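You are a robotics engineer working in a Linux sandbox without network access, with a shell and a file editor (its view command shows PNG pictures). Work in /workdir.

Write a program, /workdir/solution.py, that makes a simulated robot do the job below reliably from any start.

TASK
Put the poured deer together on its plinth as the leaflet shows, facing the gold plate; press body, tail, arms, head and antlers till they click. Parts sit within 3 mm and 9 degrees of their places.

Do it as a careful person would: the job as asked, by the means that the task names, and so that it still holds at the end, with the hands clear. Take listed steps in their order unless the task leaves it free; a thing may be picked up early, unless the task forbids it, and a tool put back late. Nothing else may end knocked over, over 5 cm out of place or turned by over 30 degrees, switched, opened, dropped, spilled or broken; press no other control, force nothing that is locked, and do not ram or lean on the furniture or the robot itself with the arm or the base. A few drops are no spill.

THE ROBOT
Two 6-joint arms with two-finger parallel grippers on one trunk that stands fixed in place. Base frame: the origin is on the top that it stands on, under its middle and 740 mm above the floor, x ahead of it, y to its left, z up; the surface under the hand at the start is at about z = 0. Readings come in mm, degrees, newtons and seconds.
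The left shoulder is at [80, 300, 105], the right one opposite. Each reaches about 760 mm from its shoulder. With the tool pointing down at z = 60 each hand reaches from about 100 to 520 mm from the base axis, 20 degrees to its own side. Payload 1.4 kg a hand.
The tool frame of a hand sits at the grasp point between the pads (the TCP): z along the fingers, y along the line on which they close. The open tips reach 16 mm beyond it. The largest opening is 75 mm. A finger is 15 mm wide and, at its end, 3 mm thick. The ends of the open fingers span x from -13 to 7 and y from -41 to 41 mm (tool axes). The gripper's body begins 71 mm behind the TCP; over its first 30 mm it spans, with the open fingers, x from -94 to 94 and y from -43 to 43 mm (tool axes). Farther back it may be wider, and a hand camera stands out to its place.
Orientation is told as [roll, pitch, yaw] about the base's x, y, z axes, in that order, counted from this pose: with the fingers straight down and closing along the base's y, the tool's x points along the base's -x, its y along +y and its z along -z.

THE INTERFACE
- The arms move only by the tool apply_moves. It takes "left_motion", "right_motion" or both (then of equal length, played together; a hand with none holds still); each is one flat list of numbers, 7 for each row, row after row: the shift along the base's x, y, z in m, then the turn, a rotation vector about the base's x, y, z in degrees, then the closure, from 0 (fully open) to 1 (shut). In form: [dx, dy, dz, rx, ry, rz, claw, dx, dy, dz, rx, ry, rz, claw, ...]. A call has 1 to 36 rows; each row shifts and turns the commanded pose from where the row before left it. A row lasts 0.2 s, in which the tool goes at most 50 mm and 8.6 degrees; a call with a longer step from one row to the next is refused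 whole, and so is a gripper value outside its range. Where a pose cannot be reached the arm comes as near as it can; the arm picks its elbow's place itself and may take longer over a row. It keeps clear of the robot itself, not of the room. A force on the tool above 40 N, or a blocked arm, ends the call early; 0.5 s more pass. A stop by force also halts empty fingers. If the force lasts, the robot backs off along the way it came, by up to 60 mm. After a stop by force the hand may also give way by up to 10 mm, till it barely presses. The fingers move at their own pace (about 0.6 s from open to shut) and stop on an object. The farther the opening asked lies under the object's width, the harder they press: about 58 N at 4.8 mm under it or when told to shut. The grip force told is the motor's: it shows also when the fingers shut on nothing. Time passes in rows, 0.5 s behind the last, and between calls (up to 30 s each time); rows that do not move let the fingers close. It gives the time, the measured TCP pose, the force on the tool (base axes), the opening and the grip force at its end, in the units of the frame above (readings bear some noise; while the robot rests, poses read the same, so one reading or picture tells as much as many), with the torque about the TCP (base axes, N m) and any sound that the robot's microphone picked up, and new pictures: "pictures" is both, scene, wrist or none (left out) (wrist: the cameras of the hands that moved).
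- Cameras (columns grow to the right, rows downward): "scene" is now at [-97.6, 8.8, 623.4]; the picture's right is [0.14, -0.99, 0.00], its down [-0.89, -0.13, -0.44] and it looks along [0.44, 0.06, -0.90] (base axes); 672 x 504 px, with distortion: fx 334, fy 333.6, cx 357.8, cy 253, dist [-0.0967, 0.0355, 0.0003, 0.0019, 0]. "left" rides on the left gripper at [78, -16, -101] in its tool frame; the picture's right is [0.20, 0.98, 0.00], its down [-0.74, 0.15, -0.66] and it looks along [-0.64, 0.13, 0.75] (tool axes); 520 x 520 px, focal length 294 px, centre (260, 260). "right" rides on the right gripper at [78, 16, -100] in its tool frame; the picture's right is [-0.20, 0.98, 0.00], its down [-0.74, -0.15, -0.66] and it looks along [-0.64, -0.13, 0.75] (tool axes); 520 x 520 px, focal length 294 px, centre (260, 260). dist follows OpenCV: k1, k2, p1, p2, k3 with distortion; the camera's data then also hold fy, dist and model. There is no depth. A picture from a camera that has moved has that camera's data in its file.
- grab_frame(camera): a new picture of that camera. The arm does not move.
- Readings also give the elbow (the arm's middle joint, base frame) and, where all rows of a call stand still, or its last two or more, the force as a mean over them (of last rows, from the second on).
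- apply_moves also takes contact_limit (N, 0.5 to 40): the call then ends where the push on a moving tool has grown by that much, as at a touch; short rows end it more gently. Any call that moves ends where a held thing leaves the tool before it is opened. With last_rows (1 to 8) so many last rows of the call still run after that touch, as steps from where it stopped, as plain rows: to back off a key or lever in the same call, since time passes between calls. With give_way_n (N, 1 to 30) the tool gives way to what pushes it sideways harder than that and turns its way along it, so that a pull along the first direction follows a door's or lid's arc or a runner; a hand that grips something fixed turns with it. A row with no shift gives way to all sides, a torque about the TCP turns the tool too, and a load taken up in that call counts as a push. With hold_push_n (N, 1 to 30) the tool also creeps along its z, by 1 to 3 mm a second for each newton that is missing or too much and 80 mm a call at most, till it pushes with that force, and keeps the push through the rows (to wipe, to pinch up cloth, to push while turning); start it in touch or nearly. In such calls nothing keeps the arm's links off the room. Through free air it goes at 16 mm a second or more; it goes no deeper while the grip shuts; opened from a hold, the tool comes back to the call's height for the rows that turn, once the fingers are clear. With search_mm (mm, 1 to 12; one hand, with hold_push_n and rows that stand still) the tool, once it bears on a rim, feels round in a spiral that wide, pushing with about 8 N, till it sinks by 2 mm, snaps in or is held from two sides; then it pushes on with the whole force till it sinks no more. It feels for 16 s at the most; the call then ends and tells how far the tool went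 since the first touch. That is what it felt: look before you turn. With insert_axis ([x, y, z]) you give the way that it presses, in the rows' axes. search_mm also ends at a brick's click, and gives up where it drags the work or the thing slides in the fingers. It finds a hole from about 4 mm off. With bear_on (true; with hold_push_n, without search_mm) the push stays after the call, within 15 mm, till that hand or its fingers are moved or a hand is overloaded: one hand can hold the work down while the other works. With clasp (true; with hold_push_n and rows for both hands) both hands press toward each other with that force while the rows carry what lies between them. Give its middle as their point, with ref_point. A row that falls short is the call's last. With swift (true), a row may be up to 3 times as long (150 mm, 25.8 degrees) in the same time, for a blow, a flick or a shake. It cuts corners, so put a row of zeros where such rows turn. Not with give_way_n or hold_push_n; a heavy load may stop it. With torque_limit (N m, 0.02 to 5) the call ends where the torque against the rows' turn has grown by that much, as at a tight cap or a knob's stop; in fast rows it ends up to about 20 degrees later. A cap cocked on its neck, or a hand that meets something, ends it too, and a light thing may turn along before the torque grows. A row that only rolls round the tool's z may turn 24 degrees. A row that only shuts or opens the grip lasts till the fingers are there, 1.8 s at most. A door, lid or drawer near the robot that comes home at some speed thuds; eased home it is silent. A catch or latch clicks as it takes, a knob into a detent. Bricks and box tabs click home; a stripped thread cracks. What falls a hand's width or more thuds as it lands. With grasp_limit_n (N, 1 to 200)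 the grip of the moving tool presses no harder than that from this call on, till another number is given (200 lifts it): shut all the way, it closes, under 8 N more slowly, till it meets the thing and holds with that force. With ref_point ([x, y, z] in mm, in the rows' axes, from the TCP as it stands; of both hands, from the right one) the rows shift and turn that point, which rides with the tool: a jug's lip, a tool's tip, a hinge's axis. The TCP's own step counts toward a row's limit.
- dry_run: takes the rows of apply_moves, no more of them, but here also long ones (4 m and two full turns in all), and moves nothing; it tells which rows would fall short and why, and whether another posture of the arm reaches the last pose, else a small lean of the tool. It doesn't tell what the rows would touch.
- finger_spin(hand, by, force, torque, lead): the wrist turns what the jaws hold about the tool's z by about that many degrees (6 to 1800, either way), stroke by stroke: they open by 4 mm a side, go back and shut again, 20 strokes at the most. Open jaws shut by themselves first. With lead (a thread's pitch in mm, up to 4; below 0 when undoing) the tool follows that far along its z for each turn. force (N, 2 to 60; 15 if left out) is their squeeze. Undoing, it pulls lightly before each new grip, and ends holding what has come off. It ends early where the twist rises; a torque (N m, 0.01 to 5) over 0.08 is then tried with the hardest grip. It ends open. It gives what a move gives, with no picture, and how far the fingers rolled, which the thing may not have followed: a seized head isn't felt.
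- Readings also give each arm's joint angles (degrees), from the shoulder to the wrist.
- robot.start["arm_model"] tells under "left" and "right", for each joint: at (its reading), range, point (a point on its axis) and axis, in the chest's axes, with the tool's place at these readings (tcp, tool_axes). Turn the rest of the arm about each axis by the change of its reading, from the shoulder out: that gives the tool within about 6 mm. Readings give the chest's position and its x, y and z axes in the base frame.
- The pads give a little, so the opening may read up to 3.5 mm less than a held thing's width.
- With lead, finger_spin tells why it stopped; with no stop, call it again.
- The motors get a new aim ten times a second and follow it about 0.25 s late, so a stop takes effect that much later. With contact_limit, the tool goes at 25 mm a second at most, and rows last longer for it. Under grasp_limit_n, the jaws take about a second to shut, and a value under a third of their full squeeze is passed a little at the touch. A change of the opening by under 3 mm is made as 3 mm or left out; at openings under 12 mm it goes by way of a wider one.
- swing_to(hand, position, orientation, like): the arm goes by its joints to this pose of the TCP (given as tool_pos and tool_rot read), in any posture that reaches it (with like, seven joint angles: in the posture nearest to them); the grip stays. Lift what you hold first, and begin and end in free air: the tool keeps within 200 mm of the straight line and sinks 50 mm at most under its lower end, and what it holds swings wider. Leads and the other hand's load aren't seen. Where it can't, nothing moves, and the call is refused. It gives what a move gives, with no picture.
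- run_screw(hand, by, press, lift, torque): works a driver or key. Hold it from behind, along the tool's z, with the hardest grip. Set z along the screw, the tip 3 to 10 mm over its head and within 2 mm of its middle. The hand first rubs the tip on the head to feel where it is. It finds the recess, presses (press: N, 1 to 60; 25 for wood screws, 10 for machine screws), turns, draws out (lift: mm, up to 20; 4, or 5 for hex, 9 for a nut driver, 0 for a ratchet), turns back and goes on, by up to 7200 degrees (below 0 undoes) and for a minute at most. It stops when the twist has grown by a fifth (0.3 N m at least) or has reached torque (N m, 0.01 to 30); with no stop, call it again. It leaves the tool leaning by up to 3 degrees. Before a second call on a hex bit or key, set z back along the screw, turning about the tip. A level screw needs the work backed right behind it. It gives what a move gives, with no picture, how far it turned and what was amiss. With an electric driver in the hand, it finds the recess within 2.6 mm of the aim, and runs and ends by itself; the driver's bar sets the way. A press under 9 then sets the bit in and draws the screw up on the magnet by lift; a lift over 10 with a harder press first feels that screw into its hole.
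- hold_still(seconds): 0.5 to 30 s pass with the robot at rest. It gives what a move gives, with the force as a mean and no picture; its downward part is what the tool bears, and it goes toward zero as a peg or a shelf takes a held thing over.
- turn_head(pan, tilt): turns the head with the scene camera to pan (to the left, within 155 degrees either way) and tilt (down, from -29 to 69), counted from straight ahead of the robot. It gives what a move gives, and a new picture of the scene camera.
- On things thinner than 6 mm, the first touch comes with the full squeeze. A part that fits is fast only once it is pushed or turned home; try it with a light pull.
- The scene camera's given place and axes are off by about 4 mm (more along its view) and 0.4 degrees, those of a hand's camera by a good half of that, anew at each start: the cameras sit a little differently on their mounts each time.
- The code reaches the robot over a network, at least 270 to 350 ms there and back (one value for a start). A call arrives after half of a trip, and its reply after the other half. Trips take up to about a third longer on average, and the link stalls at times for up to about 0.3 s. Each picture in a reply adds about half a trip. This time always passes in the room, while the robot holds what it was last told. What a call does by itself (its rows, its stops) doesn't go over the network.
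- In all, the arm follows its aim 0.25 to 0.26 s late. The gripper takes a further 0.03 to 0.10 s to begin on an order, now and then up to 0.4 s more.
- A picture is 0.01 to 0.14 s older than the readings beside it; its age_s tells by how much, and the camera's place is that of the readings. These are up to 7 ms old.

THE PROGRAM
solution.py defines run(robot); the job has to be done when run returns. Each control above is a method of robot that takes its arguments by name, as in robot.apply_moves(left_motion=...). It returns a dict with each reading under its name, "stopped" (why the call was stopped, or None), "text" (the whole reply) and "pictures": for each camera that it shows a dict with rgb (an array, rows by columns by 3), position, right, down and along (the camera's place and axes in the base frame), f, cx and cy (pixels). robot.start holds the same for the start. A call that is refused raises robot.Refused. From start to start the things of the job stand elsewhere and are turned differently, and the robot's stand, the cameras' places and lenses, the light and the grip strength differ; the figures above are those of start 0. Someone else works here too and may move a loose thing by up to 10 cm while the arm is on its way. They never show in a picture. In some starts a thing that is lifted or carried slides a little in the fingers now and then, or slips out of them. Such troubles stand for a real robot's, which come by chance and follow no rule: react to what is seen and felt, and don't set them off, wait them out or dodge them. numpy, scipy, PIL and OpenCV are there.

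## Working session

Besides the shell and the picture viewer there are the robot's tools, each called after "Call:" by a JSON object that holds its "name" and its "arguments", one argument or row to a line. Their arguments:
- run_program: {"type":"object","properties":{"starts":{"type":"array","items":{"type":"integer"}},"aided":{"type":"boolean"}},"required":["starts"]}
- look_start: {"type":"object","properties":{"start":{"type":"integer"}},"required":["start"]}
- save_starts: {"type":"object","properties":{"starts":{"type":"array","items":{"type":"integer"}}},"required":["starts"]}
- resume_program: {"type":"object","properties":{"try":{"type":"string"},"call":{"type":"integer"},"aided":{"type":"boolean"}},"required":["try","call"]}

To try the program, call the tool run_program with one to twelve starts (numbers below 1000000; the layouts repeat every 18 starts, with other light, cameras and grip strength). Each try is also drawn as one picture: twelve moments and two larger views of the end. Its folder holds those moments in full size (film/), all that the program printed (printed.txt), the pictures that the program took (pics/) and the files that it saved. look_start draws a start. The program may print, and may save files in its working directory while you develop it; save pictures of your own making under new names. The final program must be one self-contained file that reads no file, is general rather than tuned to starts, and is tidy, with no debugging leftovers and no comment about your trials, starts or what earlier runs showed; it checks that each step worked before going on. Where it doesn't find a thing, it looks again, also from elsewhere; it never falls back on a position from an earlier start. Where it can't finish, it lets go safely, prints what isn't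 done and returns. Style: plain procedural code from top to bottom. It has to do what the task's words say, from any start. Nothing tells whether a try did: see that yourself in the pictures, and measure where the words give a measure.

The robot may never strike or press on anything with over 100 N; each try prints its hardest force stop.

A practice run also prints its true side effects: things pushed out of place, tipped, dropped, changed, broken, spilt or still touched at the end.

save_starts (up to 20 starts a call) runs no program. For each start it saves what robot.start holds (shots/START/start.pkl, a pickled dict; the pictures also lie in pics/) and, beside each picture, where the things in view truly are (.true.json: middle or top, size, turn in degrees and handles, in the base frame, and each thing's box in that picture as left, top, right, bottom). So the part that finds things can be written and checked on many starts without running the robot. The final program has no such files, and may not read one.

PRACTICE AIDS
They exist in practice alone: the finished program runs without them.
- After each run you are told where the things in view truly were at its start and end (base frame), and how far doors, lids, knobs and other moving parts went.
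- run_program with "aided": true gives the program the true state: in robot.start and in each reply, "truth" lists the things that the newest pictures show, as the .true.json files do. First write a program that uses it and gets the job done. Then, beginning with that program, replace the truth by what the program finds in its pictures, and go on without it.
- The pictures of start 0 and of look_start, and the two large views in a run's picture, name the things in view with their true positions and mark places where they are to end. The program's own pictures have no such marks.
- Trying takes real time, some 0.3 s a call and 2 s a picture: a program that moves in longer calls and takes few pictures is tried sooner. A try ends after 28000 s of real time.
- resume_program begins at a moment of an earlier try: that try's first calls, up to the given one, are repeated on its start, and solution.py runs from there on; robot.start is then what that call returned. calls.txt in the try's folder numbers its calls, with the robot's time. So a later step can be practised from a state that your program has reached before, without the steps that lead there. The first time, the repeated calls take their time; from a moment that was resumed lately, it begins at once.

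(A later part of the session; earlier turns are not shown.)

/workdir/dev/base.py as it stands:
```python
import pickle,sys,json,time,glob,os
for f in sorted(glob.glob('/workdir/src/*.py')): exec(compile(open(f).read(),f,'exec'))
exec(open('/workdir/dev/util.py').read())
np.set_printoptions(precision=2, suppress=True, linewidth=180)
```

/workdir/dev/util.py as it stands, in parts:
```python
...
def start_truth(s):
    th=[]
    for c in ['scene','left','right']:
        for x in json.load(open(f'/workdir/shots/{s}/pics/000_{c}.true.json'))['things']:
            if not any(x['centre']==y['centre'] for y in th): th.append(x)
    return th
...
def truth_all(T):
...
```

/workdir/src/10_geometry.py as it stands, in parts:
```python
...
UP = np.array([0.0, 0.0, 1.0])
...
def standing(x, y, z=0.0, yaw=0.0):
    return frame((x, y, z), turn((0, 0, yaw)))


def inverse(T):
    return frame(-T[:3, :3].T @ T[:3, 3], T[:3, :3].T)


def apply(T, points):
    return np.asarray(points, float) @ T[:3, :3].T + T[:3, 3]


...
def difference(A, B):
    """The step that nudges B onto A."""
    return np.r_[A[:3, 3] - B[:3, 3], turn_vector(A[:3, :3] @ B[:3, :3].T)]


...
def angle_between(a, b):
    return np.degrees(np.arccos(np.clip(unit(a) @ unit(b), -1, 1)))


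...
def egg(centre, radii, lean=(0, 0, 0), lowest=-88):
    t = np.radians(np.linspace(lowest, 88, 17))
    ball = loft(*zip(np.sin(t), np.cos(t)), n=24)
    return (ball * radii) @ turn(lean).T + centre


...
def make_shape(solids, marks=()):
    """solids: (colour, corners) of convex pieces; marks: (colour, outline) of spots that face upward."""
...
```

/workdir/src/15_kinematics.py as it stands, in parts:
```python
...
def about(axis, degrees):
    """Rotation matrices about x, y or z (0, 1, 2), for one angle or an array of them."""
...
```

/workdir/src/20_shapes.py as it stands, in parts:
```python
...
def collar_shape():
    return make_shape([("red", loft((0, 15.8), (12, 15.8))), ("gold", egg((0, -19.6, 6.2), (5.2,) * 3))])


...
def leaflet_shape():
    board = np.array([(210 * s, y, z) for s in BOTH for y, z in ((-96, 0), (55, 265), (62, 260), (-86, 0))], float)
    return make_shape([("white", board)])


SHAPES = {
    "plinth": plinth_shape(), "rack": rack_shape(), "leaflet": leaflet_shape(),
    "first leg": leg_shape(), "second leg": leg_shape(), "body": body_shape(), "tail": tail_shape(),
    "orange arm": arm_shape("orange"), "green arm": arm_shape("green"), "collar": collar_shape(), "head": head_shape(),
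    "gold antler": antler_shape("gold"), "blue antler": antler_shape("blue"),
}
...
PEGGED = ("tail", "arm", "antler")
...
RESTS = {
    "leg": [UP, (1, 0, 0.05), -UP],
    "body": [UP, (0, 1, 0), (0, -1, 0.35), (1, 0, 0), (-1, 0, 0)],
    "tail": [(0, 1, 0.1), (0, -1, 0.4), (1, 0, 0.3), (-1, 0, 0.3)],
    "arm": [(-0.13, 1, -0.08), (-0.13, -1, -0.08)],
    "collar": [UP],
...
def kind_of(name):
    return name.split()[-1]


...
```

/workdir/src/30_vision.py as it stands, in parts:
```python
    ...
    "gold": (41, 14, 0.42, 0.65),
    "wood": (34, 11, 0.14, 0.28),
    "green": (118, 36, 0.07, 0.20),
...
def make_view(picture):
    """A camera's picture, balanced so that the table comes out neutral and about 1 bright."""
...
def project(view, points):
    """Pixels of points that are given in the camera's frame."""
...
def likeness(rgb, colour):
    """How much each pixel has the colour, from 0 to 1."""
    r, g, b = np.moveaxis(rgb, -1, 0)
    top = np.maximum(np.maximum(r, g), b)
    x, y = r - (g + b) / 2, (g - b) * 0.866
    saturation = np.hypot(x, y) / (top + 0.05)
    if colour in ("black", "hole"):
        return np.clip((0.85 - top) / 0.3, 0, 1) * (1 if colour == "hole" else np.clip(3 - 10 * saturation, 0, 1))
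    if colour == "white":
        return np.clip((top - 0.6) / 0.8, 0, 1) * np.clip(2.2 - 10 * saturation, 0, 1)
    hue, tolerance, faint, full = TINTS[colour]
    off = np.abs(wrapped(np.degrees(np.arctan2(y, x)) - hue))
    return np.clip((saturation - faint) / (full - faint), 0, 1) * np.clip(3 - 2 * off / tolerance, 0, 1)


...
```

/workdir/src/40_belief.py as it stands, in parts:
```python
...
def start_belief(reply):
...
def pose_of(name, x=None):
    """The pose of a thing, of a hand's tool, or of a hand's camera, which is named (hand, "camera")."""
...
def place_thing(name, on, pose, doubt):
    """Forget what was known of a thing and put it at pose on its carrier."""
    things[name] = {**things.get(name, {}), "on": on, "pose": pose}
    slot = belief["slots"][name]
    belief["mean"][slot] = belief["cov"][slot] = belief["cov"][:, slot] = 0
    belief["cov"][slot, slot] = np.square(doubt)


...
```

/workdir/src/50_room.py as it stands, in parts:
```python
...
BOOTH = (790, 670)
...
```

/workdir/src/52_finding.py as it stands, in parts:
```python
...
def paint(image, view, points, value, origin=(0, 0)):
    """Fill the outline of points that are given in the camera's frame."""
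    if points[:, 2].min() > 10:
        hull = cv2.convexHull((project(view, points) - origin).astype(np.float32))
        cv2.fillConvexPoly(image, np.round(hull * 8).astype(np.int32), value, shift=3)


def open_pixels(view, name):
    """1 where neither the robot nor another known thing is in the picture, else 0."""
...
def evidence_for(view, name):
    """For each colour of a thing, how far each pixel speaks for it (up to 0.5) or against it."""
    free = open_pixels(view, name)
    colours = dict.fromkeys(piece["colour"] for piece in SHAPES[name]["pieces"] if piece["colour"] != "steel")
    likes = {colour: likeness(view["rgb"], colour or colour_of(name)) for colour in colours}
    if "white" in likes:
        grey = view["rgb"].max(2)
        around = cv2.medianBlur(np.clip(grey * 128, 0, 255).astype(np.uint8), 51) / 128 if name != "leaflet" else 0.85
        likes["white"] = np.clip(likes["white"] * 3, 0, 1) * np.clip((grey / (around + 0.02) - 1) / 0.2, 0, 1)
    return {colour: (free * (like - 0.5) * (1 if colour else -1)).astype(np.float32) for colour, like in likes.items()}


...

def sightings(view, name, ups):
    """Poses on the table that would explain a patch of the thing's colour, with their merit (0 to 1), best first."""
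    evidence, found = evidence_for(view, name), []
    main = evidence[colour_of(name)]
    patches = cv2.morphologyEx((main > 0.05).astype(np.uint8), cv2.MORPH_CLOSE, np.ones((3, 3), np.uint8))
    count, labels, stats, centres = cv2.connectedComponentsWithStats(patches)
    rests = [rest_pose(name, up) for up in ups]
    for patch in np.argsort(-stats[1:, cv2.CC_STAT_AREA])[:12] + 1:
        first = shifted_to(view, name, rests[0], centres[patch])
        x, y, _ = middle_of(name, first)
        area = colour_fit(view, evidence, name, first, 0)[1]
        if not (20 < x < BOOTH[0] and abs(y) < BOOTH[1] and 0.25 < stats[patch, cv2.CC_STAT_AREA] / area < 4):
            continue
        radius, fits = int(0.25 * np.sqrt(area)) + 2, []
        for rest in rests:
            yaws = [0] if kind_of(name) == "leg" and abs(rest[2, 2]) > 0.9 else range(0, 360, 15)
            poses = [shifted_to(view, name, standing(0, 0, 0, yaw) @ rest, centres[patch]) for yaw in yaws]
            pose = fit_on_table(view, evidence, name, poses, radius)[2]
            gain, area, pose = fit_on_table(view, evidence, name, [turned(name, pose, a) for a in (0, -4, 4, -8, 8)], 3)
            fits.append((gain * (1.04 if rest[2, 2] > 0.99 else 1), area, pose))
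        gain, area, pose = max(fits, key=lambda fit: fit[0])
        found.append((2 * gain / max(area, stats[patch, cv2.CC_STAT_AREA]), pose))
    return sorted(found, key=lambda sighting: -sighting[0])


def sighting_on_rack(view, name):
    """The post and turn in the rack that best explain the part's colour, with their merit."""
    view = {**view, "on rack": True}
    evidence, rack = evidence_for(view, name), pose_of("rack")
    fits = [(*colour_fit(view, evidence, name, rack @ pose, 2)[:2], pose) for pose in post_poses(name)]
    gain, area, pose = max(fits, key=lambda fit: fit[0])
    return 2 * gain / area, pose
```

View /workdir/view/a.png

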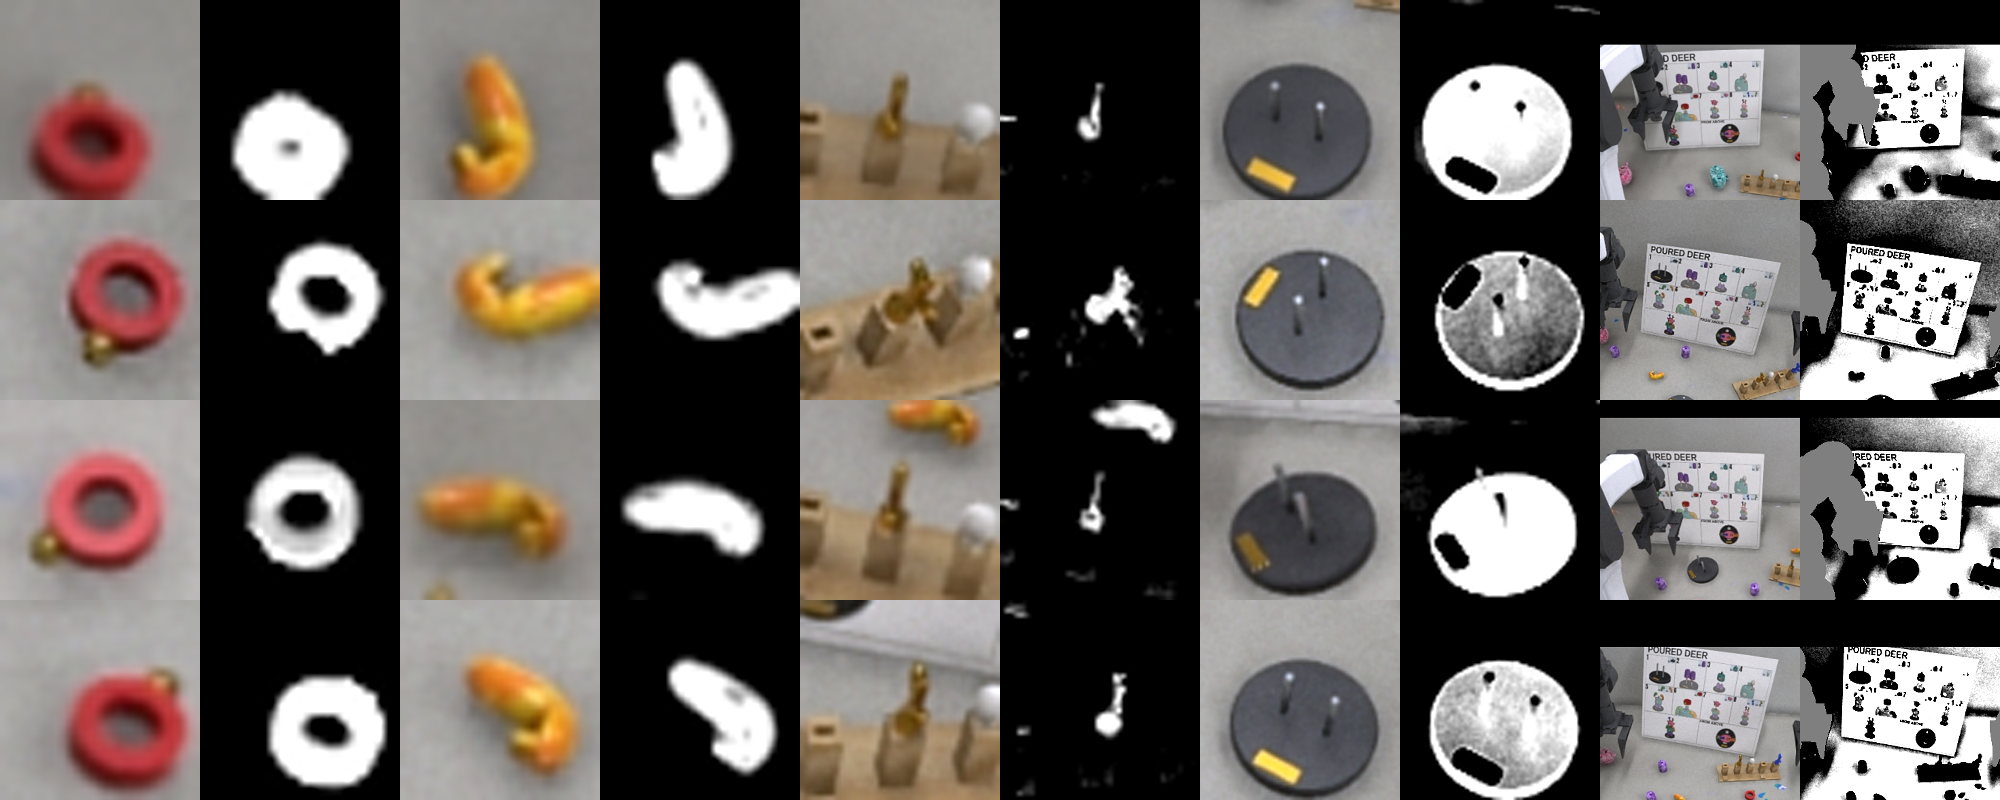

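```bash
cd /workdir && python - <<'E'
s=open('src/30_vision.py').read()
s=s.replace('np.clip(3 - 10 * saturation, 0, 1))','np.clip(4 - 10 * saturation, 0, 1))')
s=s.replace('''    "wood": (34''','''    "brass": (42, 17, 0.18, 0.38),
    "wood": (34''')
open('src/30_vision.py','w').write(s)
s=open('src/20_shapes.py').read()
s=s.replace('("gold", egg((0, -19.6, 6.2)','("brass", egg((0, -19.6, 6.2)')
s=s.replace('return make_shape([("white", board)])','return make_shape([(None, board)])')
open('src/20_shapes.py','w').write(s)
s=open('src/52_finding.py').read()
s=s.replace('''        cv2.fillConvexPoly(image''','''        outward = hull - hull.mean(0)
        hull -= 0.5 * outward / np.maximum(np.linalg.norm(outward, axis=-1, keepdims=True), 1)
        cv2.fillConvexPoly(image''')
s=s.replace(''' / 128 if name != "leaflet" else 0.85''',' / 128')
s=s.replace('''def sightings(view, name, ups):
    """Poses on the table that would explain a patch of the thing's colour, with their merit (0 to 1), best first."""''','''def sightings(view, name, fallen=False):
    """Poses on the table that would explain a patch of the thing's colour, with their merit (0 to 1), best first."""''')
s=s.replace('for up in ups]','for up in RESTS.get(kind_of(name), [UP])]')
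s=s.replace('''        if not (20 < x < BOOTH[0] and abs(y) < BOOTH[1] and 0.25 < stats[patch, cv2.CC_STAT_AREA] / area < 4):''','''        on_table = 20 < x < BOOTH[0] and abs(y) < BOOTH[1] and min(np.hypot(x, y), np.hypot(x - 60, abs(y) - 300)) > 70
        if not on_table or not 0.25 < stats[patch, cv2.CC_STAT_AREA] / area < 4:''')
s=s.replace('''            fits.append((gain * (1.04 if rest[2, 2] > 0.99 else 1), area, pose))''','''            unusual = rest[2, 2] < 0.99 and kind_of(name) not in PEGGED
            fits.append((gain * (1 - unusual * (0.02 if fallen else 0.25)), area, pose))''')
s+='''

def sighting_of_leaflet(view):
    """The pose at which the rim of the leaflet lies best on edges of the picture, and its merit."""
    grey = np.log(cv2.GaussianBlur(view["rgb"].mean(2), (0, 0), 1.0))
    slopes = np.dstack(np.gradient(grey)[::-1]) * open_pixels(view, "leaflet")[..., None]
    corners = SHAPES["leaflet"]["corners"][[0, 4, 5, 1]]
    rim = np.vstack([np.linspace(a, b, 14)[1:-1] for a, b in zip(corners, np.roll(corners, -1, 0))])
    best, steps = np.array([600.0, 0, -90]), (np.arange(-200, 201, 6), np.arange(-480, 481, 6), np.arange(-36, 37, 2))
    for blur in (1.5, 0.5):
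        strength = cv2.GaussianBlur(np.clip(np.abs(slopes) / 0.025, 0, 1).astype(np.float32), (0, 0), blur)
        spots, fits = np.array(list(product(best[0] + steps[0], best[1] + steps[1], [0]))), []
        for yaw in best[2] + steps[2]:
            points = apply(inverse(view["pose"]), spots[:, None] + rim @ about(2, yaw).T)
            met = cv2.remap(strength, project(view, points).astype(np.float32), None, cv2.INTER_LINEAR).reshape(len(spots), 4, -1, 2)
            merit = (met[:, ::2, :, 1].mean((1, 2)) + met[:, 1::2, :, 0].mean((1, 2))) / 2
            fits.append((merit.max(), np.r_[spots[merit.argmax(), :2], yaw]))
        merit, best = max(fits, key=lambda fit: fit[0])
        steps = (np.arange(-8, 9, 2), np.arange(-8, 9, 2), np.arange(-2, 2.1, 0.5))
    return merit, standing(*best[:2], 0, best[2])
'''
open('src/52_finding.py','w').write(s)
E
cat > dev/tfind.py <<'E'
exec(open('/workdir/dev/base.py').read())
for s in map(int,sys.argv[1:]):
    st=pickle.load(open(f'shots/{s}/start.pkl','rb')); start_belief(st); t0=time.time()
    tr=truth_all(start_truth(s)); v=make_view(st['pictures']['scene']); line=[]
    for n in ('leaflet','rack','plinth','body','head','first leg','second leg','collar','orange arm','green arm'):
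        f=sightings(v,n) if n!='leaflet' else [sighting_of_leaflet(v)]
        if not f: line.append(n[:3]+' none'); continue
        m,P=f[0]; c=[tr[k][1] for k in tr if kind_of(k)=='leg'] if 'leg' in n else [tr[n][1]] if n in tr else [np.eye(4)]
        d=min((difference(P,T) for T in c),key=lambda d:np.linalg.norm(d[:3]))
        line.append(f"{n[:3]} {m:.2f}/{f[1][0] if len(f)>1 else 0:.1f} {np.linalg.norm(d[:3]):.0f} {np.linalg.norm(d[3:]) if 'leg' not in n else angle_between(P[:3,2],UP):.0f}°")
        if m>0.3: place_thing(n,None,P,np.ones(6))
    for n in ('tail','gold antler','blue antler'):
        m,P=sighting_on_rack(v,n); d=difference(pose_of('rack')@P,tr['rack'][1]@tr[n][1]); line.append(f"{n[:3]} {m:.2f} {np.linalg.norm(d[:3]):.0f} {np.linalg.norm(d[3:]):.0f}°")
    print(s,'|'.join(line),int(time.time()-t0),flush=True)
E
export OMP_NUM_THREADS=1 OPENBLAS_NUM_THREADS=1; (python dev/tfind.py 0 1 2 3 4 5 6 7 8 > /tmp/a.txt 2>&1 &  python dev/tfind.py 9 10 11 12 13 14 15 16 17 > /tmp/b.txt 2>&1; wait); cat /tmp/a.txt /tmp/b.txt
```

```text
0 lea 0.75/0.0 23 1°|rac 0.73/0.0 13 179°|pli 0.79/0.6 13 0°|bod 0.86/0.0 11 3°|hea 0.27/-0.4 12 3°|fir 0.87/0.9 11 0°|sec 0.85/0.0 11 0°|col 0.62/0.0 13 36°|ora 0.66/0.0 12 5°|gre 0.88/0.0 14 3°|tai 0.39 13 1°|gol -0.26 13 1°|blu 0.40 11 1° 4
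1 lea 0.97/0.0 1 0°|rac 0.79/0.0 2 179°|pli 0.89/-0.0 2 0°|bod 0.86/0.0 0 1°|hea 0.78/-0.3 1 2°|fir 0.84/0.8 2 0°|sec 0.80/0.0 3 0°|col 0.55/0.0 2 1°|ora 0.61/0.0 3 5°|gre 0.85/0.0 1 3°|tai 0.44 2 1°|gol -0.39 2 1°|blu 0.37 4 1° 3
2 lea 0.90/0.0 9 0°|rac 0.76/0.0 4 178°|pli 0.92/0.3 6 0°|bod 0.90/0.0 4 7°|hea 0.56/-0.3 2 178°|fir 0.89/0.9 5 0°|sec 0.89/0.0 4 0°|col 0.63/0.0 4 3°|ora 0.71/-0.2 5 4°|gre 0.89/0.0 5 2°|tai 0.57 4 2°|gol 0.10 2 2°|blu 0.60 6 2° 4
3 lea 0.96/0.0 6 0°|rac 0.74/0.0 4 178°|pli 0.79/0.1 5 2°|bod 0.91/0.0 8 0°|hea 0.80/-0.3 7 2°|fir 0.90/0.9 5 0°|sec 0.88/0.0 3 0°|col 0.53/0.0 5 5°|ora 0.50/0.0 5 4°|gre 0.64/0.0 4 6°|tai 0.34 4 2°|gol -0.14 5 2°|blu 0.53 3 2° 4
4 lea 0.81/0.0 3 0°|rac 0.76/0.0 4 179°|pli 0.89/0.3 3 1°|bod 0.88/0.0 2 1°|hea 0.74/-0.3 4 178°|fir 0.88/0.8 2 0°|sec 0.85/0.0 2 0°|col 0.52/0.0 3 3°|ora 0.64/0.0 5 4°|gre 0.91/0.0 2 2°|tai 0.20 4 1°|gol -0.03 4 1°|blu 0.46 3 1° 4
5 lea 0.74/0.0 16 2°|rac 0.74/0.0 4 178°|pli 0.78/0.6 2 1°|bod 0.71/0.0 3 0°|hea 0.75/-0.0 0 1°|fir 0.88/0.6 0 0°|sec 0.56/0.0 1 0°|col 0.66/0.0 0 9°|ora 0.66/0.0 5 4°|gre 0.85/0.0 1 3°|tai 0.30 4 2°|gol 0.20 3 2°|blu 0.48 6 2° 4
6 lea 0.93/0.0 18 1°|rac 0.77/0.0 7 179°|pli 0.56/0.2 7 0°|bod 0.89/0.0 6 0°|hea 0.81/-0.3 7 5°|fir 0.87/0.9 8 0°|sec 0.87/0.0 8 0°|col 0.50/0.0 8 148°|ora 0.59/0.0 8 5°|gre 0.89/0.0 10 2°|tai 0.23 7 1°|gol 0.03 7 179°|blu 0.42 9 1° 4
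7 lea 0.99/0.0 8 1°|rac 0.75/0.0 7 179°|pli 0.87/0.1 11 0°|bod 0.94/0.0 10 2°|hea -0.26/0.0 787 180°|fir 0.89/0.8 9 0°|sec 0.82/0.0 9 0°|col 0.67/0.0 10 53°|ora 0.61/0.0 11 5°|gre 0.85/0.0 8 3°|tai 0.18 7 1°|gol 0.20 7 1°|blu 0.58 8 1° 3
8 lea 0.87/0.0 18 1°|rac 0.77/0.0 11 179°|pli 0.88/0.1 9 4°|bod 0.60/0.0 10 4°|hea 0.84/-0.2 10 0°|fir 0.92/0.0 10 0°|sec none|col 0.53/0.0 11 97°|ora 0.55/0.0 11 4°|gre 0.89/0.0 13 3°|tai 0.32 11 1°|gol -0.23 12 1°|blu 0.57 10 1° 3
9 lea 0.86/0.0 12 0°|rac 0.79/0.0 6 178°|pli 0.86/0.3 7 0°|bod 0.88/0.0 6 2°|hea 0.79/-0.3 8 0°|fir 0.87/0.8 5 0°|sec 0.79/0.0 5 0°|col 0.42/0.0 6 129°|ora 0.68/0.0 5 5°|gre 0.87/0.0 5 2°|tai 0.83 6 2°|gol -0.18 7 2°|blu 0.21 4 2° 4
10 lea 0.97/0.0 11 0°|rac 0.75/0.0 7 179°|pli 0.24/0.2 687 29°|bod 0.90/0.0 8 2°|hea 0.74/-0.2 14 10°|fir 0.89/0.8 10 0°|sec 0.78/0.0 9 0°|col 0.47/0.0 6 1°|ora 0.56/-0.3 8 4°|gre 0.86/0.0 6 3°|tai 0.44 7 179°|gol 0.27 7 1°|blu 0.50 8 1° 3
11 lea 0.60/0.0 23 1°|rac 0.72/0.0 8 179°|pli 0.86/0.0 5 0°|bod 0.29/0.0 8 4°|hea 0.78/-0.4 7 0°|fir 0.86/0.0 6 0°|sec none|col 0.56/0.0 10 122°|ora 0.22/0.0 40 176°|gre 0.84/0.0 3 6°|tai 0.46 8 1°|gol -0.22 8 179°|blu 0.25 9 1° 3
12 lea 0.95/0.0 7 0°|rac 0.76/0.0 5 180°|pli 0.25/0.2 477 81°|bod 0.92/0.0 6 0°|hea 0.84/-0.3 9 2°|fir 0.92/0.9 8 0°|sec 0.91/0.0 7 0°|col 0.56/0.0 5 8°|ora 0.67/0.0 7 6°|gre 0.88/0.0 6 2°|tai 0.55 5 0°|gol -0.09 5 0°|blu 0.48 5 0° 4
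13 lea 0.69/0.0 16 2°|rac 0.73/0.0 7 180°|pli 0.84/0.3 7 1°|bod 0.88/0.0 4 3°|hea 0.81/-0.2 5 2°|fir 0.86/0.8 5 0°|sec 0.82/0.0 6 0°|col 0.35/0.0 6 6°|ora 0.49/0.0 8 5°|gre 0.83/0.0 7 3°|tai 0.47 7 0°|gol -0.41 7 0°|blu 0.36 7 0° 3
14 lea 0.86/0.0 10 0°|rac 0.75/0.0 8 178°|pli 0.90/0.3 8 2°|bod 0.91/0.0 9 3°|hea 0.89/-0.3 10 0°|fir 0.85/0.7 7 0°|sec 0.67/0.0 7 0°|col 0.50/0.0 7 3°|ora 0.70/0.0 6 4°|gre 0.87/0.0 19 173°|tai 0.41 8 2°|gol 0.13 7 2°|blu 0.62 10 2° 3
15 lea 0.82/0.0 5 0°|rac 0.74/0.0 3 179°|pli 0.83/0.3 2 1°|bod 0.91/0.0 5 1°|hea 0.59/-0.3 2 2°|fir 0.90/0.9 5 0°|sec 0.87/0.0 3 0°|col 0.43/0.0 5 4°|ora none|gre none|tai 0.47 3 179°|gol 0.29 2 1°|blu 0.29 4 1° 4
16 lea 0.98/0.0 13 1°|rac 0.74/0.0 6 180°|pli 0.86/0.3 4 0°|bod 0.88/0.0 1 2°|hea 0.74/-0.3 4 2°|fir 0.93/0.9 4 0°|sec 0.90/0.0 1 0°|col 0.56/0.0 4 1°|ora 0.66/0.0 1 4°|gre 0.86/0.0 1 3°|tai 0.21 6 0°|gol 0.26 6 0°|blu 0.60 6 0° 4
17 lea 0.87/0.0 20 1°|rac 0.77/0.0 9 179°|pli 0.87/0.3 11 1°|bod 0.95/0.0 11 1°|hea 0.51/-0.3 10 28°|fir 0.90/0.9 10 0°|sec 0.86/0.0 10 0°|col 0.54/0.0 9 1°|ora 0.75/0.0 8 4°|gre 0.86/0.0 10 3°|tai 0.14 9 1°|gol 0.04 8 1°|blu 0.60 10 1° 4
```

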